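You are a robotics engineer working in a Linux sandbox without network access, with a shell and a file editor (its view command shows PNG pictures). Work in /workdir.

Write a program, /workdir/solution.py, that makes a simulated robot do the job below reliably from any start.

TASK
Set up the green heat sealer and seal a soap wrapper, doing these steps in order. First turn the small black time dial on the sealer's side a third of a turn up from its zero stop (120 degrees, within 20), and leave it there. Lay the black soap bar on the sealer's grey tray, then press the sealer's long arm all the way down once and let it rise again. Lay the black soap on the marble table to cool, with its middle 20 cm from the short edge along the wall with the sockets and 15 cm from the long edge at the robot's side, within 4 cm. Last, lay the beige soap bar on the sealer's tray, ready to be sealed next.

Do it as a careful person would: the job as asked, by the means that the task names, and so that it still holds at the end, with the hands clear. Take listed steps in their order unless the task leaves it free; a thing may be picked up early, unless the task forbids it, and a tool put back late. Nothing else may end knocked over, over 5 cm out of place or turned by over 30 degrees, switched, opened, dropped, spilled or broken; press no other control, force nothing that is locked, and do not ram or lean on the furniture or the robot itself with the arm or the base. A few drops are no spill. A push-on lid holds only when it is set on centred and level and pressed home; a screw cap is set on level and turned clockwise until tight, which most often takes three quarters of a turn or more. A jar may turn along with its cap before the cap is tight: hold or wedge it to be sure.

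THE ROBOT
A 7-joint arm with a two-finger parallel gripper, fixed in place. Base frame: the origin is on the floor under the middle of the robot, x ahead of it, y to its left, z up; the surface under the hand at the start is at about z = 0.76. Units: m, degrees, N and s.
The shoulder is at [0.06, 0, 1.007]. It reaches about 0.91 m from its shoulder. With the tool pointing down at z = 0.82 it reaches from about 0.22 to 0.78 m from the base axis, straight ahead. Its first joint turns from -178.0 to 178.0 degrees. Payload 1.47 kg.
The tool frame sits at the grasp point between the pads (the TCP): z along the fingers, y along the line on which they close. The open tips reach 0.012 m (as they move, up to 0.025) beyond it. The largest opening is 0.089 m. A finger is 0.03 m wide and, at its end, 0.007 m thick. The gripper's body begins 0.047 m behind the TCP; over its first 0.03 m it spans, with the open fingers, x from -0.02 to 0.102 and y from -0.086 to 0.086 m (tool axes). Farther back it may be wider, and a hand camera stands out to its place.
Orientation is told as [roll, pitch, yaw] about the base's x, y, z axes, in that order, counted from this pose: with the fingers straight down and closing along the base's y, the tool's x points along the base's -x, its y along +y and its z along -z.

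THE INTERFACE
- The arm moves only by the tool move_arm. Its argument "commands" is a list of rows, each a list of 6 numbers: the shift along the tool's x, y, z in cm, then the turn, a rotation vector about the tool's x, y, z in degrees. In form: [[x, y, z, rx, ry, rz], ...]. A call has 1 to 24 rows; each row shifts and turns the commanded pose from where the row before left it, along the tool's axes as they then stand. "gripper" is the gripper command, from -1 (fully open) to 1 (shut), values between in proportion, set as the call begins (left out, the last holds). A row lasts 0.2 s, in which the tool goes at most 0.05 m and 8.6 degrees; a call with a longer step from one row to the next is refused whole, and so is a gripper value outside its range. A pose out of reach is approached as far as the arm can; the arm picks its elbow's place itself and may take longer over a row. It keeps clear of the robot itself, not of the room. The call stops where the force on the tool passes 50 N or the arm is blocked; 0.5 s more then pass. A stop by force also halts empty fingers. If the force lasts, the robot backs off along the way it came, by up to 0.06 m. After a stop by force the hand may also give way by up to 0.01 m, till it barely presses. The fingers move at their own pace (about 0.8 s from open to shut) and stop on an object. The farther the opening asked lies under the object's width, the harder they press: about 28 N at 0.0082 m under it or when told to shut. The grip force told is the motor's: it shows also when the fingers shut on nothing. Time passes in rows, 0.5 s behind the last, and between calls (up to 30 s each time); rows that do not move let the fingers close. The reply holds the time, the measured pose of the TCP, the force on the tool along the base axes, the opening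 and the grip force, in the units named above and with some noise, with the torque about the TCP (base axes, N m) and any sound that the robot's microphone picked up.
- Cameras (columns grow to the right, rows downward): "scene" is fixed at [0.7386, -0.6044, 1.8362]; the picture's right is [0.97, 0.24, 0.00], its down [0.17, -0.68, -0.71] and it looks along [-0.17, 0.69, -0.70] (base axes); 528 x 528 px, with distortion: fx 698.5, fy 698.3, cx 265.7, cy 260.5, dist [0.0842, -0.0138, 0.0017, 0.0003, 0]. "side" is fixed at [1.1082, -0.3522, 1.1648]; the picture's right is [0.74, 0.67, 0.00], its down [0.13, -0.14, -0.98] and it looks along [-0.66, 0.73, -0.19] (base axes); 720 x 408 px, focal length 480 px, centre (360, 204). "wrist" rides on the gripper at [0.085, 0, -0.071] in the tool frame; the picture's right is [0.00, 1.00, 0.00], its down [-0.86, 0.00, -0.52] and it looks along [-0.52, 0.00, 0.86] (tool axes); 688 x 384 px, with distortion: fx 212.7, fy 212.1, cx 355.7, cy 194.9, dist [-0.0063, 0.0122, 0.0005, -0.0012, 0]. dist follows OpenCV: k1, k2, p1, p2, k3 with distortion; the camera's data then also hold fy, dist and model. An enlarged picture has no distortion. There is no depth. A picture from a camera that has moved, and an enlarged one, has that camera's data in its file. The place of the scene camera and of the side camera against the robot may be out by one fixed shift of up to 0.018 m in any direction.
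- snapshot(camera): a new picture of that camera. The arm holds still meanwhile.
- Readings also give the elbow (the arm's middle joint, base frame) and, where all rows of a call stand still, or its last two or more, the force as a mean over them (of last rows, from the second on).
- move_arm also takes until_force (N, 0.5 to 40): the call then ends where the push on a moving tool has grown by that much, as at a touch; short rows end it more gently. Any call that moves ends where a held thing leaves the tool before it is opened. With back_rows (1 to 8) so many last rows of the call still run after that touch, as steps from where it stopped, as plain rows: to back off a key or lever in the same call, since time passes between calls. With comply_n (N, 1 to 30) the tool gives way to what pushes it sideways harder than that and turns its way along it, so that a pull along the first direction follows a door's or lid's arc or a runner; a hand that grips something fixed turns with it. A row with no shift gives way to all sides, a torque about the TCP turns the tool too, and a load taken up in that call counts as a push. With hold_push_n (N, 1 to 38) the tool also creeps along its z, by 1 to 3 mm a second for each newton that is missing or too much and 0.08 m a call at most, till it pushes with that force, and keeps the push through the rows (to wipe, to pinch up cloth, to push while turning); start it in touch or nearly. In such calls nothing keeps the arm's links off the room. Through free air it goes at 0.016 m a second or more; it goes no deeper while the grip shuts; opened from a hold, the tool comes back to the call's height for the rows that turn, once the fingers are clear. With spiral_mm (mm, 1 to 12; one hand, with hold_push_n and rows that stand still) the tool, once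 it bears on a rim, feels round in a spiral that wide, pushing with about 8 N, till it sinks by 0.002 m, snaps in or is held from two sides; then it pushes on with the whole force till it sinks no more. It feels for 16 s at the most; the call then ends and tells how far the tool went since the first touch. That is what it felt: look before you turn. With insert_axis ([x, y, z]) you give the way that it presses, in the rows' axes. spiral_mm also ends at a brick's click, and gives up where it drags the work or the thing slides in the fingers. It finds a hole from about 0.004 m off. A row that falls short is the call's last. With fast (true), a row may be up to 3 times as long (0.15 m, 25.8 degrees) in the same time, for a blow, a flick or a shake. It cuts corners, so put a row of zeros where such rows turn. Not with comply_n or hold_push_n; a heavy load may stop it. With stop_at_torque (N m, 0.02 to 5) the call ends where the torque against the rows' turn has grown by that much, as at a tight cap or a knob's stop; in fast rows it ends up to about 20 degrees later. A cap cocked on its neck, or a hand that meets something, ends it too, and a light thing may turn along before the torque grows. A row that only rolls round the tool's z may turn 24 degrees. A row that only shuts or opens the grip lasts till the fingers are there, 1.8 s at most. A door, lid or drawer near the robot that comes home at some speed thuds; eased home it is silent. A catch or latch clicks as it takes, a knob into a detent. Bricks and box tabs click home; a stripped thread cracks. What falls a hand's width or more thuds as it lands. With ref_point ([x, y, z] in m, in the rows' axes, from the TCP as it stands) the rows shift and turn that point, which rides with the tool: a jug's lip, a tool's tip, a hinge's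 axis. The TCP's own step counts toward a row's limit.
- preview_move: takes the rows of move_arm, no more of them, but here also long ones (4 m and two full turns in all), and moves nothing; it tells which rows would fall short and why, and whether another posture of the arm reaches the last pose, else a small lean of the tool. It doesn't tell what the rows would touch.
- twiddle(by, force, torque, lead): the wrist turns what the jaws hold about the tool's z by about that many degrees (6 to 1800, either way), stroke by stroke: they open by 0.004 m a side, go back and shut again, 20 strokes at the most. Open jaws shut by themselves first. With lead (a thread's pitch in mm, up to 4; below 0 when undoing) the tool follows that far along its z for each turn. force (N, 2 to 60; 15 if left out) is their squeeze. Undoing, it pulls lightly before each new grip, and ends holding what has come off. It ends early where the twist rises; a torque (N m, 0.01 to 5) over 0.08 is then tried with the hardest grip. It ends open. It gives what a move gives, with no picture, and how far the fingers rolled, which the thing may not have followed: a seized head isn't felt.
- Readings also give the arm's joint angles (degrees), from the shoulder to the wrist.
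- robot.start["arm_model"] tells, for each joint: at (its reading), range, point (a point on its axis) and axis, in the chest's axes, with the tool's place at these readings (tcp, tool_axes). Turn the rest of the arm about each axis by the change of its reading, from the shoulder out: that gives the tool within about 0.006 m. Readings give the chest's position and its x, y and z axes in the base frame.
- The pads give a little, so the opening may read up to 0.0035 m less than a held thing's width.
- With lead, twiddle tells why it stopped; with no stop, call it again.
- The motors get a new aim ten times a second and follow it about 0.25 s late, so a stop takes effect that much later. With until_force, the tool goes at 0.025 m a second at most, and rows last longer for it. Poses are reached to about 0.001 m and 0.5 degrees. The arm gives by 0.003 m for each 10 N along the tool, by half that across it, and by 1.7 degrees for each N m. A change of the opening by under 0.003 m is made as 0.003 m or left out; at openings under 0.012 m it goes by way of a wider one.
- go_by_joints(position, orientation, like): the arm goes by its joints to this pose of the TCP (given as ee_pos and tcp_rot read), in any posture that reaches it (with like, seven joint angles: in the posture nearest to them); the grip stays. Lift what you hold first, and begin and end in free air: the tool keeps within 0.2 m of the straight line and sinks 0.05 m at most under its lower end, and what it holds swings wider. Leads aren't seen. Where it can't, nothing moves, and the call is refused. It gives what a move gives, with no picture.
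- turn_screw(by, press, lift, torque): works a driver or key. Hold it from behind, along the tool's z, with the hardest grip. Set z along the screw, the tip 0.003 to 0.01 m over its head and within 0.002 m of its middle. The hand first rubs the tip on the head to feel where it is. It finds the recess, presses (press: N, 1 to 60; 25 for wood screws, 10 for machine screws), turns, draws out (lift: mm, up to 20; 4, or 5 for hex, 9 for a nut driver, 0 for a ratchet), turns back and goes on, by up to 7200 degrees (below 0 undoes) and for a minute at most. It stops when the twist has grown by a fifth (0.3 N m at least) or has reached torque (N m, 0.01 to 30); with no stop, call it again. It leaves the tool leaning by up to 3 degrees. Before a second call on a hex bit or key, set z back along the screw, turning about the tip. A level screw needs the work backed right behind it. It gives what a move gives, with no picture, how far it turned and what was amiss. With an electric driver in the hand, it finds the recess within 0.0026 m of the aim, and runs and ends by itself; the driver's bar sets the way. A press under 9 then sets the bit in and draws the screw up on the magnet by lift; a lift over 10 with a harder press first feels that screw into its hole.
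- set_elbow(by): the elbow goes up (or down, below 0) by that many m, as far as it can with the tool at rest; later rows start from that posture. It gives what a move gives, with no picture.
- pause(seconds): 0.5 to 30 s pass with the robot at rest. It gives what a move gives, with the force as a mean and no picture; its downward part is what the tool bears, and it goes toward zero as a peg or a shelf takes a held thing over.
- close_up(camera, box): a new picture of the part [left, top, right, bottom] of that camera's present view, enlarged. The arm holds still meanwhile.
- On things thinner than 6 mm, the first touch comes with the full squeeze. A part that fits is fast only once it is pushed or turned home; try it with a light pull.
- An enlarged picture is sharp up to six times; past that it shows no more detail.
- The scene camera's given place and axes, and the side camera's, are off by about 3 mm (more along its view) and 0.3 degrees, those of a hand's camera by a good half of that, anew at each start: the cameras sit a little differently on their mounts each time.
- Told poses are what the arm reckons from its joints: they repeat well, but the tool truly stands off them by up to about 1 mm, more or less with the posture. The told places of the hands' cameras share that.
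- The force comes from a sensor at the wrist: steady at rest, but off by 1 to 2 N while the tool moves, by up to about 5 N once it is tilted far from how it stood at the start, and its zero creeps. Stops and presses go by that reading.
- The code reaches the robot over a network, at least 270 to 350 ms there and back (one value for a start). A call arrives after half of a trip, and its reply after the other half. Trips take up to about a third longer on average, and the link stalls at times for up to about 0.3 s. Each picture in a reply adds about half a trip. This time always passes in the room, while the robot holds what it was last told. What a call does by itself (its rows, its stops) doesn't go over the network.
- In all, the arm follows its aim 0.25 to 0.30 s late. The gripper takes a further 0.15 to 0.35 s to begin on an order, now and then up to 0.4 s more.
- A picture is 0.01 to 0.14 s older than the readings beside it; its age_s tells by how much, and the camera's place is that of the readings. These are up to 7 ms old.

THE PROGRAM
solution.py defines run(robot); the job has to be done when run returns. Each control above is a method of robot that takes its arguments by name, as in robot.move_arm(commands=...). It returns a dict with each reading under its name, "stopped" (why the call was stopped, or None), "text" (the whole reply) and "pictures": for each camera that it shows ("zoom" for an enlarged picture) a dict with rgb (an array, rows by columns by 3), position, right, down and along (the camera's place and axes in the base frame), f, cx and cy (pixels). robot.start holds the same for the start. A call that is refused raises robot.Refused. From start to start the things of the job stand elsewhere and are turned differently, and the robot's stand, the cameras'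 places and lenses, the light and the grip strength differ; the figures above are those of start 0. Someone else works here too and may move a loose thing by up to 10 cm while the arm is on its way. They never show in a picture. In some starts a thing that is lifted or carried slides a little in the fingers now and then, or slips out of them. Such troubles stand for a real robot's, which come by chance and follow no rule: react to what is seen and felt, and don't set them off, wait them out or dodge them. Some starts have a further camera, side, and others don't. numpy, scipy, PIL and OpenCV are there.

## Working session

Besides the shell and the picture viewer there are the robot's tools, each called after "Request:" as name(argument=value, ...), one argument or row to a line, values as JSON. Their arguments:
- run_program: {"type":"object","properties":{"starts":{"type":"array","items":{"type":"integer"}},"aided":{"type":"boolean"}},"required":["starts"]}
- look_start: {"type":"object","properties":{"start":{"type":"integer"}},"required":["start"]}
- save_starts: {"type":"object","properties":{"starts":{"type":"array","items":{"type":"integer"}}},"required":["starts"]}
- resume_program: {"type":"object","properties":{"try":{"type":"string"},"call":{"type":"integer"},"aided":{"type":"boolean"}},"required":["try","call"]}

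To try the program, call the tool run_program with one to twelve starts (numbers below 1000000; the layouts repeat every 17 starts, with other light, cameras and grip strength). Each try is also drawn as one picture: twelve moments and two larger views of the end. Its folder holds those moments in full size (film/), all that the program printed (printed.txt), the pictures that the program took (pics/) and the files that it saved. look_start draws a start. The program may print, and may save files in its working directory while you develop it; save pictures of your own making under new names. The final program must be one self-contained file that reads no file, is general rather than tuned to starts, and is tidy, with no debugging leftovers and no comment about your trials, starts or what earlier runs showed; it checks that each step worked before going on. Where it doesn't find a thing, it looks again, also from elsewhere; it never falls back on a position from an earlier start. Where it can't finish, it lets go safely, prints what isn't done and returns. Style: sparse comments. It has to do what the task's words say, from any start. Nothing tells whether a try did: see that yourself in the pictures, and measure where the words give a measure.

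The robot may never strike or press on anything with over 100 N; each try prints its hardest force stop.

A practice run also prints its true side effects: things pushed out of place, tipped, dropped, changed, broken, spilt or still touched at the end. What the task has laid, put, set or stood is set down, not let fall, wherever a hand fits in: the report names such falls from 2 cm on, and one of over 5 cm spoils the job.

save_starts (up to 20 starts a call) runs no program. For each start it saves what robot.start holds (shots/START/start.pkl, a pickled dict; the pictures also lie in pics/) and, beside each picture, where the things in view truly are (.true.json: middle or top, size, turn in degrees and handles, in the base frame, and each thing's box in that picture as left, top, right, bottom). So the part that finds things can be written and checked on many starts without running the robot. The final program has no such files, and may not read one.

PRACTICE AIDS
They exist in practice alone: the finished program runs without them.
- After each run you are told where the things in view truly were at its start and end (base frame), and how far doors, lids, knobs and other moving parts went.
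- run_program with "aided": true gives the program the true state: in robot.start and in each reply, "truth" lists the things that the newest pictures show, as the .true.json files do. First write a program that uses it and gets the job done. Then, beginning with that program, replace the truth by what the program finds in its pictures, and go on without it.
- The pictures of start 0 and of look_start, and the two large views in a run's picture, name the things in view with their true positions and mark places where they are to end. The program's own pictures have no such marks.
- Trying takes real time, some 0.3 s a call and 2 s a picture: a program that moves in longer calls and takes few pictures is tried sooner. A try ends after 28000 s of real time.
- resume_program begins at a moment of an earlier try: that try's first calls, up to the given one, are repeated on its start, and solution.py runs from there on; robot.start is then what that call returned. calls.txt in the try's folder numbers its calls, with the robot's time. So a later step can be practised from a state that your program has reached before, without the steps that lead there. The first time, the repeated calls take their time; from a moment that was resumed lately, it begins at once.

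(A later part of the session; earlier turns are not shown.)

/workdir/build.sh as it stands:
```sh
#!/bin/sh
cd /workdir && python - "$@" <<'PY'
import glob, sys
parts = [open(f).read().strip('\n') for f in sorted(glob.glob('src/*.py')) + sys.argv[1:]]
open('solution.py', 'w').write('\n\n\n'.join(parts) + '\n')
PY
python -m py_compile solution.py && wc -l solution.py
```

Request:
run_program(
  starts=[7515,6401,7500,7501,7502,7503,7504,7505,7507,7508,7510,7511],
  aided=true,
)

```text
start 7515: the program ran to its end; ended at 244 s after 118 calls; force stops 0; side effects: none; picture: runs/042_start7515/film.png
truly, at the start (base frame, m): sealer time dial middle [0.62, 0.292, 0.79], turned to 0.0 degrees (shut 0.0, open 240.0); soap bar middle [0.554, 0.074, 0.772], turned -6.0 degrees; sealer tray top [0.755, 0.271, 0.818], turned 0.0 degrees; sealer arm middle [0.743, 0.34, 0.912], turned to 22.0 degrees (shut 22.0, open 0.0); marble table top [0.8, -0.515, 0.76], turned -90.0 degrees; soap bar middle [0.495, 0.24, 0.772], turned -35.0 degrees; zip pouch middle [0.6, -0.08, 0.776], turned -8.0 degrees; zip pouch middle [0.715, 0.075, 0.776], turned -86.0 degrees
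truly, at the end (base frame, m): sealer time dial middle [0.62, 0.292, 0.79], turned to 115.8 degrees (shut 0.0, open 240.0); soap bar middle [0.366, 0.244, 0.772], turned 120.0 degrees; sealer tray top [0.755, 0.271, 0.818], turned 0.0 degrees; sealer arm middle [0.743, 0.34, 0.912], turned to 22.0 degrees (shut 22.0, open 0.0); marble table top [0.8, -0.515, 0.76], turned -90.0 degrees; soap bar middle [0.751, 0.232, 0.83], turned 30.0 degrees; heat sealer plug middle [0.515, 0.458, 0.93], turned 0.0 degrees; zip pouch middle [0.715, 0.075, 0.776], turned -86.0 degrees; heat sealer middle [0.725, 0.262, 0.81], turned 0.0 degrees; heat sealer cord middle [0.523, 0.422, 0.804]
truly, parts that move: sealer time dial turns from 0 (shut) to 240 (open) degrees: 0 at the start, 0 to 115.8 on the way, 115.8 at the end; sealer arm turns from 22 (shut) to 0 (open) degrees: 22 at the start, -0 to 22 on the way, 22 at the end; parcel scale tare button slides from 0 (shut) to 2 (open) mm: -0 at the start, -0 to -0 on the way, -0 at the end
Done: the dial is set, the black soap is sealed and cooling, the beige soap is on the tray.

start 6401: the program ran to its end; ended at 272 s after 122 calls; force stops 0; side effects: none; picture: runs/042_start6401/film.png
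truly, at the start (base frame, m): sealer time dial middle [0.62, 0.292, 0.79], turned to 0.0 degrees (shut 0.0, open 240.0); soap bar middle [0.453, 0.036, 0.772], turned 156.0 degrees; sealer tray top [0.755, 0.271, 0.818], turned 0.0 degrees; sealer arm middle [0.743, 0.34, 0.912], turned to 22.0 degrees (shut 22.0, open 0.0); marble table top [0.8, -0.515, 0.76], turned -90.0 degrees; soap bar middle [0.33, 0.132, 0.772], turned 62.0 degrees
truly, at the end (base frame, m): sealer time dial middle [0.62, 0.292, 0.79], turned to 120.0 degrees (shut 0.0, open 240.0); soap bar middle [0.369, 0.253, 0.772], turned 120.0 degrees; sealer tray top [0.755, 0.271, 0.818], turned 0.0 degrees; sealer arm middle [0.743, 0.34, 0.912], turned to 22.0 degrees (shut 22.0, open 0.0); marble table top [0.8, -0.515, 0.76], turned -90.0 degrees; soap bar middle [0.752, 0.229, 0.83], turned -150.0 degrees; heat sealer plug middle [0.515, 0.458, 0.93], turned 0.0 degrees; zip pouch middle [0.715, 0.075, 0.776], turned -86.0 degrees; heat sealer middle [0.725, 0.262, 0.81], turned 0.0 degrees; heat sealer cord middle [0.523, 0.422, 0.804]
truly, parts that move: sealer time dial turns from 0 (shut) to 240 (open) degrees: 0 at the start, 0 to 120 on the way, 120 at the end; sealer arm turns from 22 (shut) to 0 (open) degrees: 22 at the start, -0 to 22 on the way, 22 at the end; parcel scale tare button slides from 0 (shut) to 2 (open) mm: -0 at the start, -0 to -0 on the way, -0 at the end; printer power key slides from 0 (shut) to 2 (open) mm: -0 at the start, -0 to -0 on the way, -0 at the end; printer lid turns from 0 (shut) to 100 (open) degrees: -0 at the start, -0 to -0 on the way, -0 at the end
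Done: the dial is set, the black soap is sealed and cooling, the beige soap is on the tray.

start 7500: the program ran to its end; ended at 352 s after 166 calls; force stops 0; side effects: none; picture: runs/042_start7500/film.png
truly, at the start (base frame, m): sealer time dial middle [0.62, 0.292, 0.79], turned to 0.0 degrees (shut 0.0, open 240.0); soap bar middle [0.387, -0.116, 0.772], turned 103.0 degrees; sealer tray top [0.755, 0.271, 0.818], turned 0.0 degrees; sealer arm middle [0.743, 0.34, 0.912], turned to 22.0 degrees (shut 22.0, open 0.0); marble table top [0.8, -0.515, 0.76], turned -90.0 degrees; soap bar middle [0.468, 0.353, 0.772], turned 113.0 degrees
truly, at the end (base frame, m): sealer time dial middle [0.62, 0.292, 0.79], turned to 116.6 degrees (shut 0.0, open 240.0); soap bar middle [0.362, 0.239, 0.772], turned -60.0 degrees; sealer tray top [0.755, 0.271, 0.818], turned 0.0 degrees; sealer arm middle [0.743, 0.34, 0.912], turned to 22.0 degrees (shut 22.0, open 0.0); marble table top [0.8, -0.515, 0.76], turned -90.0 degrees; soap bar middle [0.745, 0.219, 0.83], turned 30.0 degrees; heat sealer plug middle [0.515, 0.458, 0.93], turned 0.0 degrees; zip pouch middle [0.715, 0.075, 0.776], turned -86.0 degrees; heat sealer middle [0.725, 0.262, 0.81], turned 0.0 degrees; heat sealer cord middle [0.523, 0.422, 0.804]
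truly, parts that move: sealer time dial turns from 0 (shut) to 240 (open) degrees: 0 at the start, 0 to 116.6 on the way, 116.6 at the end; sealer arm turns from 22 (shut) to 0 (open) degrees: 22 at the start, -0 to 22 on the way, 22 at the end; parcel scale tare button slides from 0 (shut) to 2 (open) mm: -0 at the start, -0 to -0 on the way, -0 at the end; printer power key slides from 0 (shut) to 2 (open) mm: -0 at the start, -0 to -0 on the way, -0 at the end; printer lid turns from 0 (shut) to 100 (open) degrees: -0 at the start, -0 to -0 on the way, -0 at the end
Done: the dial is set, the black soap is sealed and cooling, the beige soap is on the tray.

start 7501: the program ran to its end; ended at 290 s after 140 calls; force stops 0; side effects: none; picture: runs/042_start7501/film.png
truly, at the start (base frame, m): sealer time dial middle [0.62, 0.292, 0.79], turned to 0.0 degrees (shut 0.0, open 240.0); soap bar middle [0.411, 0.121, 0.772], turned 109.0 degrees; sealer tray top [0.755, 0.271, 0.818], turned 0.0 degrees; sealer arm middle [0.743, 0.34, 0.912], turned to 22.0 degrees (shut 22.0, open 0.0); soap bar middle [0.327, 0.107, 0.772], turned -87.0 degrees
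truly, at the end (base frame, m): sealer time dial middle [0.62, 0.292, 0.79], turned to 121.0 degrees (shut 0.0, open 240.0); soap bar middle [0.368, 0.25, 0.772], turned 120.0 degrees; sealer tray top [0.755, 0.271, 0.818], turned 0.0 degrees; sealer arm middle [0.743, 0.34, 0.912], turned to 22.0 degrees (shut 22.0, open 0.0); marble table top [0.8, -0.515, 0.76], turned -90.0 degrees; soap bar middle [0.755, 0.238, 0.83], turned -150.0 degrees; heat sealer plug middle [0.515, 0.458, 0.93], turned 0.0 degrees; zip pouch middle [0.715, 0.075, 0.776], turned -86.0 degrees; heat sealer middle [0.725, 0.262, 0.81], turned 0.0 degrees; heat sealer cord middle [0.523, 0.422, 0.804]
truly, parts that move: sealer time dial turns from 0 (shut) to 240 (open) degrees: 0 at the start, 0 to 121.1 on the way, 121 at the end; sealer arm turns from 22 (shut) to 0 (open) degrees: 22 at the start, -0 to 22 on the way, 22 at the end; parcel scale tare button slides from 0 (shut) to 2 (open) mm: -0 at the start, -0 to -0 on the way, -0 at the end; printer power key slides from 0 (shut) to 2 (open) mm: -0 at the start, -0 to -0 on the way, -0 at the end; printer lid turns from 0 (shut) to 100 (open) degrees: -0 at the start, -0 to -0 on the way, -0 at the end
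Done: the dial is set, the black soap is sealed and cooling, the beige soap is on the tray.

start 7502: the program ran to its end; ended at 217 s after 105 calls; force stops 0; side effects: none; picture: runs/042_start7502/film.png
truly, at the start (base frame, m): sealer time dial middle [0.62, 0.292, 0.79], turned to 0.0 degrees (shut 0.0, open 240.0); soap bar middle [0.385, -0.092, 0.772], turned 1.0 degrees; sealer tray top [0.755, 0.271, 0.818], turned 0.0 degrees; sealer arm middle [0.743, 0.34, 0.912], turned to 22.0 degrees (shut 22.0, open 0.0); marble table top [0.8, -0.515, 0.76], turned -90.0 degrees; soap bar middle [0.48, 0.018, 0.772], turned -177.0 degrees
truly, at the end (base frame, m): sealer time dial middle [0.62, 0.292, 0.79], turned to 116.6 degrees (shut 0.0, open 240.0); soap bar middle [0.353, 0.248, 0.772], turned 120.0 degrees; sealer tray top [0.755, 0.271, 0.818], turned 0.0 degrees; sealer arm middle [0.743, 0.34, 0.912], turned to 22.0 degrees (shut 22.0, open 0.0); marble table top [0.8, -0.515, 0.76], turned -90.0 degrees; soap bar middle [0.751, 0.231, 0.83], turned -149.0 degrees; heat sealer plug middle [0.515, 0.458, 0.93], turned 0.0 degrees; zip pouch middle [0.715, 0.075, 0.776], turned -86.0 degrees; heat sealer middle [0.725, 0.262, 0.81], turned 0.0 degrees; heat sealer cord middle [0.523, 0.422, 0.804]
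truly, parts that move: sealer time dial turns from 0 (shut) to 240 (open) degrees: 0 at the start, 0 to 116.6 on the way, 116.6 at the end; sealer arm turns from 22 (shut) to 0 (open) degrees: 22 at the start, -0 to 22 on the way, 22 at the end; parcel scale tare button slides from 0 (shut) to 2 (open) mm: -0 at the start, -0 to -0 on the way, -0 at the end; printer power key slides from 0 (shut) to 2 (open) mm: -0 at the start, -0 to -0 on the way, -0 at the end; printer lid turns from 0 (shut) to 100 (open) degrees: -0 at the start, -0 to -0 on the way, -0 at the end
Done: the dial is set, the black soap is sealed and cooling, the beige soap is on the tray.

start 7503: the program ran to its end; ended at 243 s after 114 calls; force stops 0; side effects: none; picture: runs/042_start7503/film.png
truly, at the start (base frame, m): sealer time dial middle [0.62, 0.293, 0.79], turned to 0.0 degrees (shut 0.0, open 240.0); soap bar middle [0.388, 0.21, 0.772], turned -88.0 degrees; sealer tray top [0.755, 0.271, 0.818], turned 0.0 degrees; sealer arm middle [0.743, 0.34, 0.912], turned to 22.0 degrees (shut 22.0, open 0.0); marble table top [0.8, -0.515, 0.76], turned -90.0 degrees; soap bar middle [0.488, -0.014, 0.772], turned -85.0 degrees; zip pouch middle [0.6, -0.08, 0.776], turned -8.0 degrees
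truly, at the end (base frame, m): sealer time dial middle [0.62, 0.293, 0.79], turned to 120.8 degrees (shut 0.0, open 240.0); soap bar middle [0.364, 0.265, 0.772], turned -60.0 degrees; sealer tray top [0.755, 0.271, 0.818], turned 0.0 degrees; sealer arm middle [0.743, 0.34, 0.912], turned to 22.0 degrees (shut 22.0, open 0.0); marble table top [0.8, -0.515, 0.76], turned -90.0 degrees; soap bar middle [0.747, 0.242, 0.83], turned 30.0 degrees; heat sealer plug middle [0.515, 0.458, 0.93], turned 0.0 degrees; zip pouch middle [0.715, 0.075, 0.776], turned -86.0 degrees; heat sealer middle [0.725, 0.263, 0.81], turned 0.0 degrees; heat sealer cord middle [0.523, 0.422, 0.804]
truly, parts that move: sealer time dial turns from 0 (shut) to 240 (open) degrees: 0 at the start, 0 to 120.8 on the way, 120.8 at the end; sealer arm turns from 22 (shut) to 0 (open) degrees: 22 at the start, -0 to 22 on the way, 22 at the end; parcel scale tare button slides from 0 (shut) to 2 (open) mm: -0 at the start, -0 to -0 on the way, -0 at the end; printer power key slides from 0 (shut) to 2 (open) mm: -0 at the start, -0 to -0 on the way, -0 at the end; printer lid turns from 0 (shut) to 100 (open) degrees: -0 at the start, -0 to -0 on the way, -0 at the end
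Done: the dial is set, the black soap is sealed and cooling, the beige soap is on the tray.

start 7504: the program ran to its end; ended at 261 s after 126 calls; force stops 0; side effects: none; picture: runs/042_start7504/film.png
truly, at the start (base frame, m): sealer time dial middle [0.67, 0.242, 0.79], turned to 0.0 degrees (shut 0.0, open 240.0); soap bar middle [0.416, 0.084, 0.772], turned 137.0 degrees; sealer tray top [0.805, 0.221, 0.818], turned 0.0 degrees; sealer arm middle [0.793, 0.29, 0.912], turned to 22.0 degrees (shut 22.0, open 0.0); marble table top [0.85, -0.565, 0.76], turned -90.0 degrees; soap bar middle [0.54, 0.178, 0.772], turned -129.0 degrees
truly, at the end (base frame, m): sealer time dial middle [0.67, 0.242, 0.79], turned to 113.7 degrees (shut 0.0, open 240.0); soap bar middle [0.412, 0.204, 0.772], turned 105.0 degrees; sealer tray top [0.805, 0.221, 0.818], turned 0.0 degrees; sealer arm middle [0.793, 0.29, 0.912], turned to 22.0 degrees (shut 22.0, open 0.0); marble table top [0.85, -0.565, 0.76], turned -90.0 degrees; soap bar middle [0.791, 0.187, 0.83], turned -150.0 degrees; heat sealer plug middle [0.565, 0.408, 0.93], turned 0.0 degrees; zip pouch middle [0.765, 0.025, 0.776], turned -86.0 degrees; heat sealer middle [0.775, 0.212, 0.81], turned 0.0 degrees; heat sealer cord middle [0.573, 0.372, 0.804]
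truly, parts that move: sealer time dial turns from 0 (shut) to 240 (open) degrees: 0 at the start, 0 to 113.7 on the way, 113.7 at the end; sealer arm turns from 22 (shut) to 0 (open) degrees: 22 at the start, -0 to 22 on the way, 22 at the end; parcel scale tare button slides from 0 (shut) to 2 (open) mm: -0 at the start, -0 to -0 on the way, -0 at the end; printer power key slides from 0 (shut) to 2 (open) mm: -0 at the start, -0 to -0 on the way, -0 at the end; printer lid turns from 0 (shut) to 100 (open) degrees: -0 at the start, -0 to -0 on the way, -0 at the end
Done: the dial is set, the black soap is sealed and cooling, the beige soap is on the tray.

start 7505: the program ran to its end; ended at 276 s after 123 calls; force stops 0; side effects: none; picture: runs/042_start7505/film.png
truly, at the start (base frame, m): sealer time dial middle [0.67, 0.242, 0.79], turned to 0.0 degrees (shut 0.0, open 240.0); soap bar middle [0.396, 0.109, 0.772], turned 159.0 degrees; sealer tray top [0.805, 0.221, 0.818], turned 0.0 degrees; sealer arm middle [0.793, 0.29, 0.912], turned to 22.0 degrees (shut 22.0, open 0.0); marble table top [0.85, -0.565, 0.76], turned -90.0 degrees; soap bar middle [0.459, -0.089, 0.772], turned -83.0 degrees; heat sealer plug middle [0.565, 0.408, 0.93], turned 0.0 degrees
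truly, at the end (base frame, m): sealer time dial middle [0.67, 0.242, 0.79], turned to 114.6 degrees (shut 0.0, open 240.0); soap bar middle [0.422, 0.188, 0.772], turned 105.0 degrees; sealer tray top [0.805, 0.221, 0.818], turned 0.0 degrees; sealer arm middle [0.793, 0.29, 0.912], turned to 22.0 degrees (shut 22.0, open 0.0); marble table top [0.85, -0.565, 0.76], turned -90.0 degrees; soap bar middle [0.798, 0.185, 0.83], turned 30.0 degrees; heat sealer plug middle [0.565, 0.408, 0.93], turned 0.0 degrees; zip pouch middle [0.765, 0.025, 0.776], turned -86.0 degrees; heat sealer middle [0.775, 0.212, 0.81], turned 0.0 degrees; heat sealer cord middle [0.573, 0.372, 0.804]
truly, parts that move: sealer time dial turns from 0 (shut) to 240 (open) degrees: 0 at the start, 0 to 114.6 on the way, 114.6 at the end; sealer arm turns from 22 (shut) to 0 (open) degrees: 22 at the start, -0 to 22 on the way, 22 at the end; parcel scale tare button slides from 0 (shut) to 2 (open) mm: -0 at the start, -0 to -0 on the way, -0 at the end
Done: the dial is set, the black soap is sealed and cooling, the beige soap is on the tray.

start 7507: the program ran to its end; ended at 224 s after 105 calls; force stops 0; side effects: none; picture: runs/042_start7507/film.png
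truly, at the start (base frame, m): sealer time dial middle [0.62, 0.192, 0.79], turned to 0.0 degrees (shut 0.0, open 240.0); soap bar middle [0.414, -0.138, 0.772], turned -117.0 degrees; sealer tray top [0.755, 0.171, 0.818], turned 0.0 degrees; sealer arm middle [0.743, 0.24, 0.912], turned to 22.0 degrees (shut 22.0, open 0.0); marble table top [0.8, -0.615, 0.76], turned -90.0 degrees; soap bar middle [0.316, 0.008, 0.772], turned 122.0 degrees
truly, at the end (base frame, m): sealer time dial middle [0.62, 0.192, 0.79], turned to 119.7 degrees (shut 0.0, open 240.0); soap bar middle [0.368, 0.146, 0.772], turned -75.0 degrees; sealer tray top [0.755, 0.171, 0.818], turned 0.0 degrees; sealer arm middle [0.743, 0.24, 0.912], turned to 22.0 degrees (shut 22.0, open 0.0); marble table top [0.8, -0.615, 0.76], turned -90.0 degrees; soap bar middle [0.739, 0.137, 0.83], turned 90.0 degrees; heat sealer plug middle [0.515, 0.358, 0.93], turned 0.0 degrees; zip pouch middle [0.715, -0.025, 0.776], turned -86.0 degrees; heat sealer middle [0.725, 0.162, 0.81], turned 0.0 degrees; heat sealer cord middle [0.523, 0.322, 0.804]
truly, parts that move: sealer time dial turns from 0 (shut) to 240 (open) degrees: 0 at the start, 0 to 119.7 on the way, 119.7 at the end; sealer arm turns from 22 (shut) to 0 (open) degrees: 22 at the start, -0 to 22 on the way, 22 at the end; parcel scale tare button slides from 0 (shut) to 2 (open) mm: -0 at the start, -0 to -0 on the way, -0 at the end; printer power key slides from 0 (shut) to 2 (open) mm: -0 at the start, -0 to -0 on the way, -0 at the end; printer lid turns from 0 (shut) to 100 (open) degrees: -0 at the start, -0 to -0 on the way, -0 at the end
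Done: the dial is set, the black soap is sealed and cooling, the beige soap is on the tray.

start 7508: the program ran to its end; ended at 236 s after 108 calls; force stops 0; side effects: none; picture: runs/042_start7508/film.png
truly, at the start (base frame, m): sealer time dial middle [0.67, 0.242, 0.79], turned to 0.0 degrees (shut 0.0, open 240.0); soap bar middle [0.549, 0.014, 0.772], turned 1.0 degrees; sealer tray top [0.805, 0.221, 0.818], turned 0.0 degrees; sealer arm middle [0.793, 0.29, 0.912], turned to 22.0 degrees (shut 22.0, open 0.0); marble table top [0.85, -0.565, 0.76], turned -90.0 degrees; soap bar middle [0.552, 0.193, 0.772], turned 72.0 degrees
truly, at the end (base frame, m): sealer time dial middle [0.67, 0.242, 0.79], turned to 118.0 degrees (shut 0.0, open 240.0); soap bar middle [0.428, 0.188, 0.772], turned 14.0 degrees; sealer tray top [0.805, 0.221, 0.818], turned 0.0 degrees; sealer arm middle [0.793, 0.29, 0.912], turned to 22.0 degrees (shut 22.0, open 0.0); marble table top [0.85, -0.565, 0.76], turned -90.0 degrees; soap bar middle [0.8, 0.181, 0.83], turned 45.0 degrees; heat sealer plug middle [0.565, 0.408, 0.93], turned 0.0 degrees; zip pouch middle [0.765, 0.025, 0.776], turned -86.0 degrees; heat sealer middle [0.775, 0.212, 0.81], turned 0.0 degrees; heat sealer cord middle [0.573, 0.372, 0.804]
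truly, parts that move: sealer time dial turns from 0 (shut) to 240 (open) degrees: 0 at the start, 0 to 118 on the way, 118 at the end; sealer arm turns from 22 (shut) to 0 (open) degrees: 22 at the start, -0 to 22 on the way, 22 at the end; parcel scale tare button slides from 0 (shut) to 2 (open) mm: -0 at the start, -0 to -0 on the way, -0 at the end; printer power key slides from 0 (shut) to 2 (open) mm: -0 at the start, -0 to -0 on the way, -0 at the end; printer lid turns from 0 (shut) to 100 (open) degrees: -0 at the start, -0 to -0 on the way, -0 at the end
Done: the dial is set, the black soap is sealed and cooling, the beige soap is on the tray.

start 7510: the program ran to its end; ended at 232 s after 108 calls; force stops 0; side effects: none; picture: runs/042_start7510/film.png
truly, at the start (base frame, m): sealer time dial middle [0.62, 0.342, 0.79], turned to 0.0 degrees (shut 0.0, open 240.0); soap bar middle [0.552, 0.15, 0.772], turned -177.0 degrees; sealer tray top [0.755, 0.321, 0.818], turned 0.0 degrees; sealer arm middle [0.743, 0.39, 0.912], turned to 22.0 degrees (shut 22.0, open 0.0); marble table top [0.8, -0.465, 0.76], turned -90.0 degrees; soap bar middle [0.455, 0.355, 0.772], turned -98.0 degrees; heat sealer plug middle [0.515, 0.508, 0.93], turned 0.0 degrees
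truly, at the end (base frame, m): sealer time dial middle [0.62, 0.342, 0.79], turned to 119.9 degrees (shut 0.0, open 240.0); soap bar middle [0.369, 0.299, 0.772], turned 151.0 degrees; sealer tray top [0.755, 0.321, 0.818], turned 0.0 degrees; sealer arm middle [0.743, 0.39, 0.912], turned to 22.0 degrees (shut 22.0, open 0.0); marble table top [0.8, -0.465, 0.76], turned -90.0 degrees; soap bar middle [0.751, 0.279, 0.83], turned -150.0 degrees; heat sealer plug middle [0.515, 0.508, 0.93], turned 0.0 degrees; zip pouch middle [0.715, 0.125, 0.776], turned -86.0 degrees; heat sealer middle [0.725, 0.312, 0.81], turned 0.0 degrees; heat sealer cord middle [0.523, 0.472, 0.804]
truly, parts that move: sealer time dial turns from 0 (shut) to 240 (open) degrees: 0 at the start, 0 to 120.1 on the way, 119.9 at the end; sealer arm turns from 22 (shut) to 0 (open) degrees: 22 at the start, -0 to 22 on the way, 22 at the end; parcel scale tare button slides from 0 (shut) to 2 (open) mm: -0 at the start, -0 to -0 on the way, -0 at the end; printer power key slides from 0 (shut) to 2 (open) mm: -0 at the start, -0 to -0 on the way, -0 at the end; printer lid turns from 0 (shut) to 100 (open) degrees: -0 at the start, -0 to -0 on the way, -0 at the end
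Done: the dial is set, the black soap is sealed and cooling, the beige soap is on the tray.

start 7511: the program ran to its end; ended at 239 s after 110 calls; force stops 0; side effects: none; picture: runs/042_start7511/film.png
truly, at the start (base frame, m): sealer time dial middle [0.62, 0.343, 0.79], turned to 0.0 degrees (shut 0.0, open 240.0); soap bar middle [0.483, 0.036, 0.772], turned -97.0 degrees; sealer tray top [0.755, 0.321, 0.818], turned 0.0 degrees; sealer arm middle [0.743, 0.39, 0.912], turned to 22.0 degrees (shut 22.0, open 0.0); marble table top [0.8, -0.465, 0.76], turned -90.0 degrees; soap bar middle [0.551, 0.135, 0.772], turned -21.0 degrees; heat sealer plug middle [0.515, 0.508, 0.93], turned 0.0 degrees
truly, at the end (base frame, m): sealer time dial middle [0.62, 0.343, 0.79], turned to 120.0 degrees (shut 0.0, open 240.0); soap bar middle [0.363, 0.303, 0.772], turned -60.0 degrees; sealer tray top [0.755, 0.321, 0.818], turned 0.0 degrees; sealer arm middle [0.743, 0.39, 0.912], turned to 22.0 degrees (shut 22.0, open 0.0); marble table top [0.8, -0.465, 0.76], turned -90.0 degrees; soap bar middle [0.755, 0.285, 0.83], turned 30.0 degrees; heat sealer plug middle [0.515, 0.508, 0.93], turned 0.0 degrees; zip pouch middle [0.715, 0.125, 0.776], turned -86.0 degrees; heat sealer middle [0.725, 0.312, 0.81], turned 0.0 degrees; heat sealer cord middle [0.523, 0.472, 0.804]
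truly, parts that move: sealer time dial turns from 0 (shut) to 240 (open) degrees: 0 at the start, 0 to 120 on the way, 120 at the end; sealer arm turns from 22 (shut) to 0 (open) degrees: 22 at the start, -0 to 22 on the way, 22 at the end; parcel scale tare button slides from 0 (shut) to 2 (open) mm: -0 at the start, -0 to -0 on the way, -0 at the end; printer power key slides from 0 (shut) to 2 (open) mm: -0 at the start, -0 to -0 on the way, -0 at the end; printer lid turns from 0 (shut) to 100 (open) degrees: -0 at the start, -0 to -0 on the way, -0 at the end
Done: the dial is set, the black soap is sealed and cooling, the beige soap is on the tray.
```

```bash
cd /workdir && python dev/brief.py 042 | cut -c5-220; cat > dev/margins.py <<'EOF'
import glob,re,sys,numpy as np
num=lambda s:[float(v) for v in re.findall(r'-?\d+\.\d*',s)]
for f in sorted(glob.glob('runs/%s_*/dev.log'%sys.argv[1])):
    L=open(f).read().split('\n')
    est=num([x for x in L if '< find_dial' in x][1])[:3]
    D=np.array([round(est[0]/0.05-0.4)*0.05+0.02,round(est[1]/0.05)*0.05,0.79])
    i=max(k for k,x in enumerate(L) if '> touch_handle' in x); j=next(k for k in range(i,len(L)) if '> press_home' in L[k]); e=next(k for k in range(j,len(L)) if '< press_home' in L[k])
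    pos=lambda x:num(x.split(' t ')[1])[1:4]; F=lambda x:num(x.split(' F ')[1])[:3]
    touch=[x for x in L[i:j] if 'move_' in x][-1]
    pauses=[x for x in L[j:e] if 'pause' in x]
    feel=[x.split()[-1] for x in L if '< feel_for' in x]
    print(f.split('/')[1][9:],'err',(1000*(est-D)).round(0),feel,'touch z %.4f'%pos(touch)[2],'home',[(round(pos(x)[2],4),round(F(x)[2],1)) for x in pauses],'lever',[x.split()[-1] for x in L if '< lever_angle' in x])
EOF
python dev/margins.py 042
```

```text
start6401 J i d0 d0 T d119 pick-bl pick-bl loc-bl pick-bl ok low0 laid seal i i pick-bl ok low1 laid pick-be ok low-0 laid J i
start7500 J i d0 d0 T d115 pick-bl ok [#43 stopped in row 7: the held thing left the tool; the commanded pose is ] LOST loc-bl pick-bl ok low4 laid seal i J thud#82 i pick-bl ok low12 laid pick-be J ok [#120 stopped 
start7501 J i d0 d0 T d120 pick-bl pick-bl loc-bl pick-bl ok low0 laid seal i thud#72 i pick-bl ok [#91 stopped in row 16: the held thing left the tool; the commanded pose is] LOST loc-bl pick-bl J ok low0 laid pick-
start7502 J i d0 d0 T d116 pick-bl ok low2 laid seal i i pick-bl ok low-1 laid pick-be ok low1 laid i
start7503 J i d0 d0 T d120 pick-bl ok low0 laid seal i thud#62 i pick-bl ok low1 laid pick-be pick-be J ok low0 laid i
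start7504 J i d0 d0 T d113 pick-bl ok low1 laid seal i thud#62 i pick-bl ok [#79 stopped in row 18: the held thing left the tool; the commanded pose is] LOST loc-bl pick-bl ok low1 laid pick-be ok low-0 laid i
start7505 J i d0 d0 T d114 pick-bl loc-bl pick-bl ok low1 laid seal i thud#72 i pick-bl ok low1 laid pick-be ok low-0 laid J i
start7507 J i d1 d0 T d120 pick-bl ok low0 laid seal i i pick-bl ok low1 laid pick-be ok low1 laid i
start7508 J i d0 d0 T d117 pick-bl ok low0 laid seal i thud#61 i pick-bl ok low1 laid pick-be ok low0 laid i
start7510 J i d0 d0 T d120 pick-bl ok low1 laid seal i thud#59 i pick-bl ok low1 laid pick-be ok low0 laid i
start7511 J i d-1 d0 T d120 pick-bl ok low-0 laid seal i i pick-bl ok low0 laid pick-be ok low0 laid J i
start7515 J i d0 d0 T d115 pick-bl loc-bl pick-bl ok low1 laid seal i thud#69 i pick-bl ok low8 laid pick-be J ok low1 laid i
6401 err [ 2. -2. -2.] ['True'] touch z 0.9954 home [(0.914, 4.8), (0.9076, 5.2), (0.9037, 8.6)] lever ['22', '22', '21', '21']
7500 err [-5.  2. -4.] ['True'] touch z 0.9929 home [(0.9134, 5.4), (0.9072, 5.9), (0.902, 7.3), (0.902, 13.6)] lever ['22', '22', '22', '22']
7501 err [ 4.  4. -3.] ['True'] touch z 0.9948 home [(0.9143, 5.1), (0.9078, 5.6), (0.9032, 8.4), (0.9031, 13.9)] lever ['22', '22', '22', '22']
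7502 err [-2.  1.  4.] ['True'] touch z 0.9955 home [(0.9139, 5.7), (0.9071, 6.0), (0.9065, 11.3)] lever ['22', '22', '22', '23']
7503 err [ 7. -3.  0.] ['True'] touch z 0.9932 home [(0.9144, 5.5), (0.907, 6.2), (0.9042, 10.0)] lever ['21', '22', '21', '21']
7504 err [-3.  4.  2.] ['True'] touch z 0.9932 home [(0.9142, 5.3), (0.9088, 6.1), (0.9032, 7.9), (0.9031, 13.4)] lever ['22', '22', '22', '22']
7505 err [-4. -1. -4.] ['True'] touch z 0.9912 home [(0.9139, 5.5), (0.9089, 6.2), (0.9026, 7.0), (0.9024, 12.2)] lever ['22', '22', '22', '22']
7507 err [-3.  0. -3.] ['True'] touch z 0.9935 home [(0.9144, 5.3), (0.9079, 5.9), (0.9042, 9.9)] lever ['22', '22', '22', '22']
7508 err [-0. -1. -5.] ['True'] touch z 0.9932 home [(0.9136, 5.2), (0.9082, 5.8), (0.9035, 6.4), (0.9034, 11.8)] lever ['22', '22', '22', '22']
7510 err [ 3. -4. -2.] ['True'] touch z 0.9940 home [(0.9134, 5.0), (0.9076, 5.7), (0.9033, 8.3), (0.9032, 12.9)] lever ['23', '23', '23', '23']
7511 err [1. 0. 2.] ['True'] touch z 0.9939 home [(0.9131, 5.6), (0.9073, 5.5), (0.9039, 7.2), (0.9038, 12.0)] lever ['22', '22', '22', '22']
7515 err [-1. -1.  1.] ['True'] touch z 0.9940 home [(0.914, 5.4), (0.9076, 6.4), (0.9041, 9.7)] lever ['22', '22', '22', '22']
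```

```bash
cd /workdir && ./build.sh && md5sum solution.py && cp solution.py dev/final_candidate_5.py && rm -rf dev/src_043 && cp -r src dev/src_043 && diff dev/final_candidate_4.py solution.py; awk 'length>120' solution.py; grep -nE "open\(|pickle|truth|dev\.|aided" solution.py
```

```text
1458 solution.py
86dbe7699823d267ef2881204ed0e237  solution.py
1035a1036
> FEELING = 0.012  # the label is felt for this far either side of where it is seen
1171,1172c1172,1173
<         arm, start = self.arm, self.dial_pose(swing, standoff=0.009)
<         arm.move(self.dial_pose(swing, 0.04, 0.009), gripper=grip_command(DIAL_OPENING))
---
>         arm, start = self.arm, self.dial_pose(swing, standoff=FEELING)
>         arm.move(self.dial_pose(swing, 0.04, FEELING), gripper=grip_command(DIAL_OPENING))
1175c1176
<         if arm.follow(line(arm.pose, self.dial_pose(swing, standoff=-0.006), 0.0007), until_force=2.5):
---
>         if arm.follow(line(arm.pose, self.dial_pose(swing, standoff=-FEELING), 0.0007), until_force=2.5):
```

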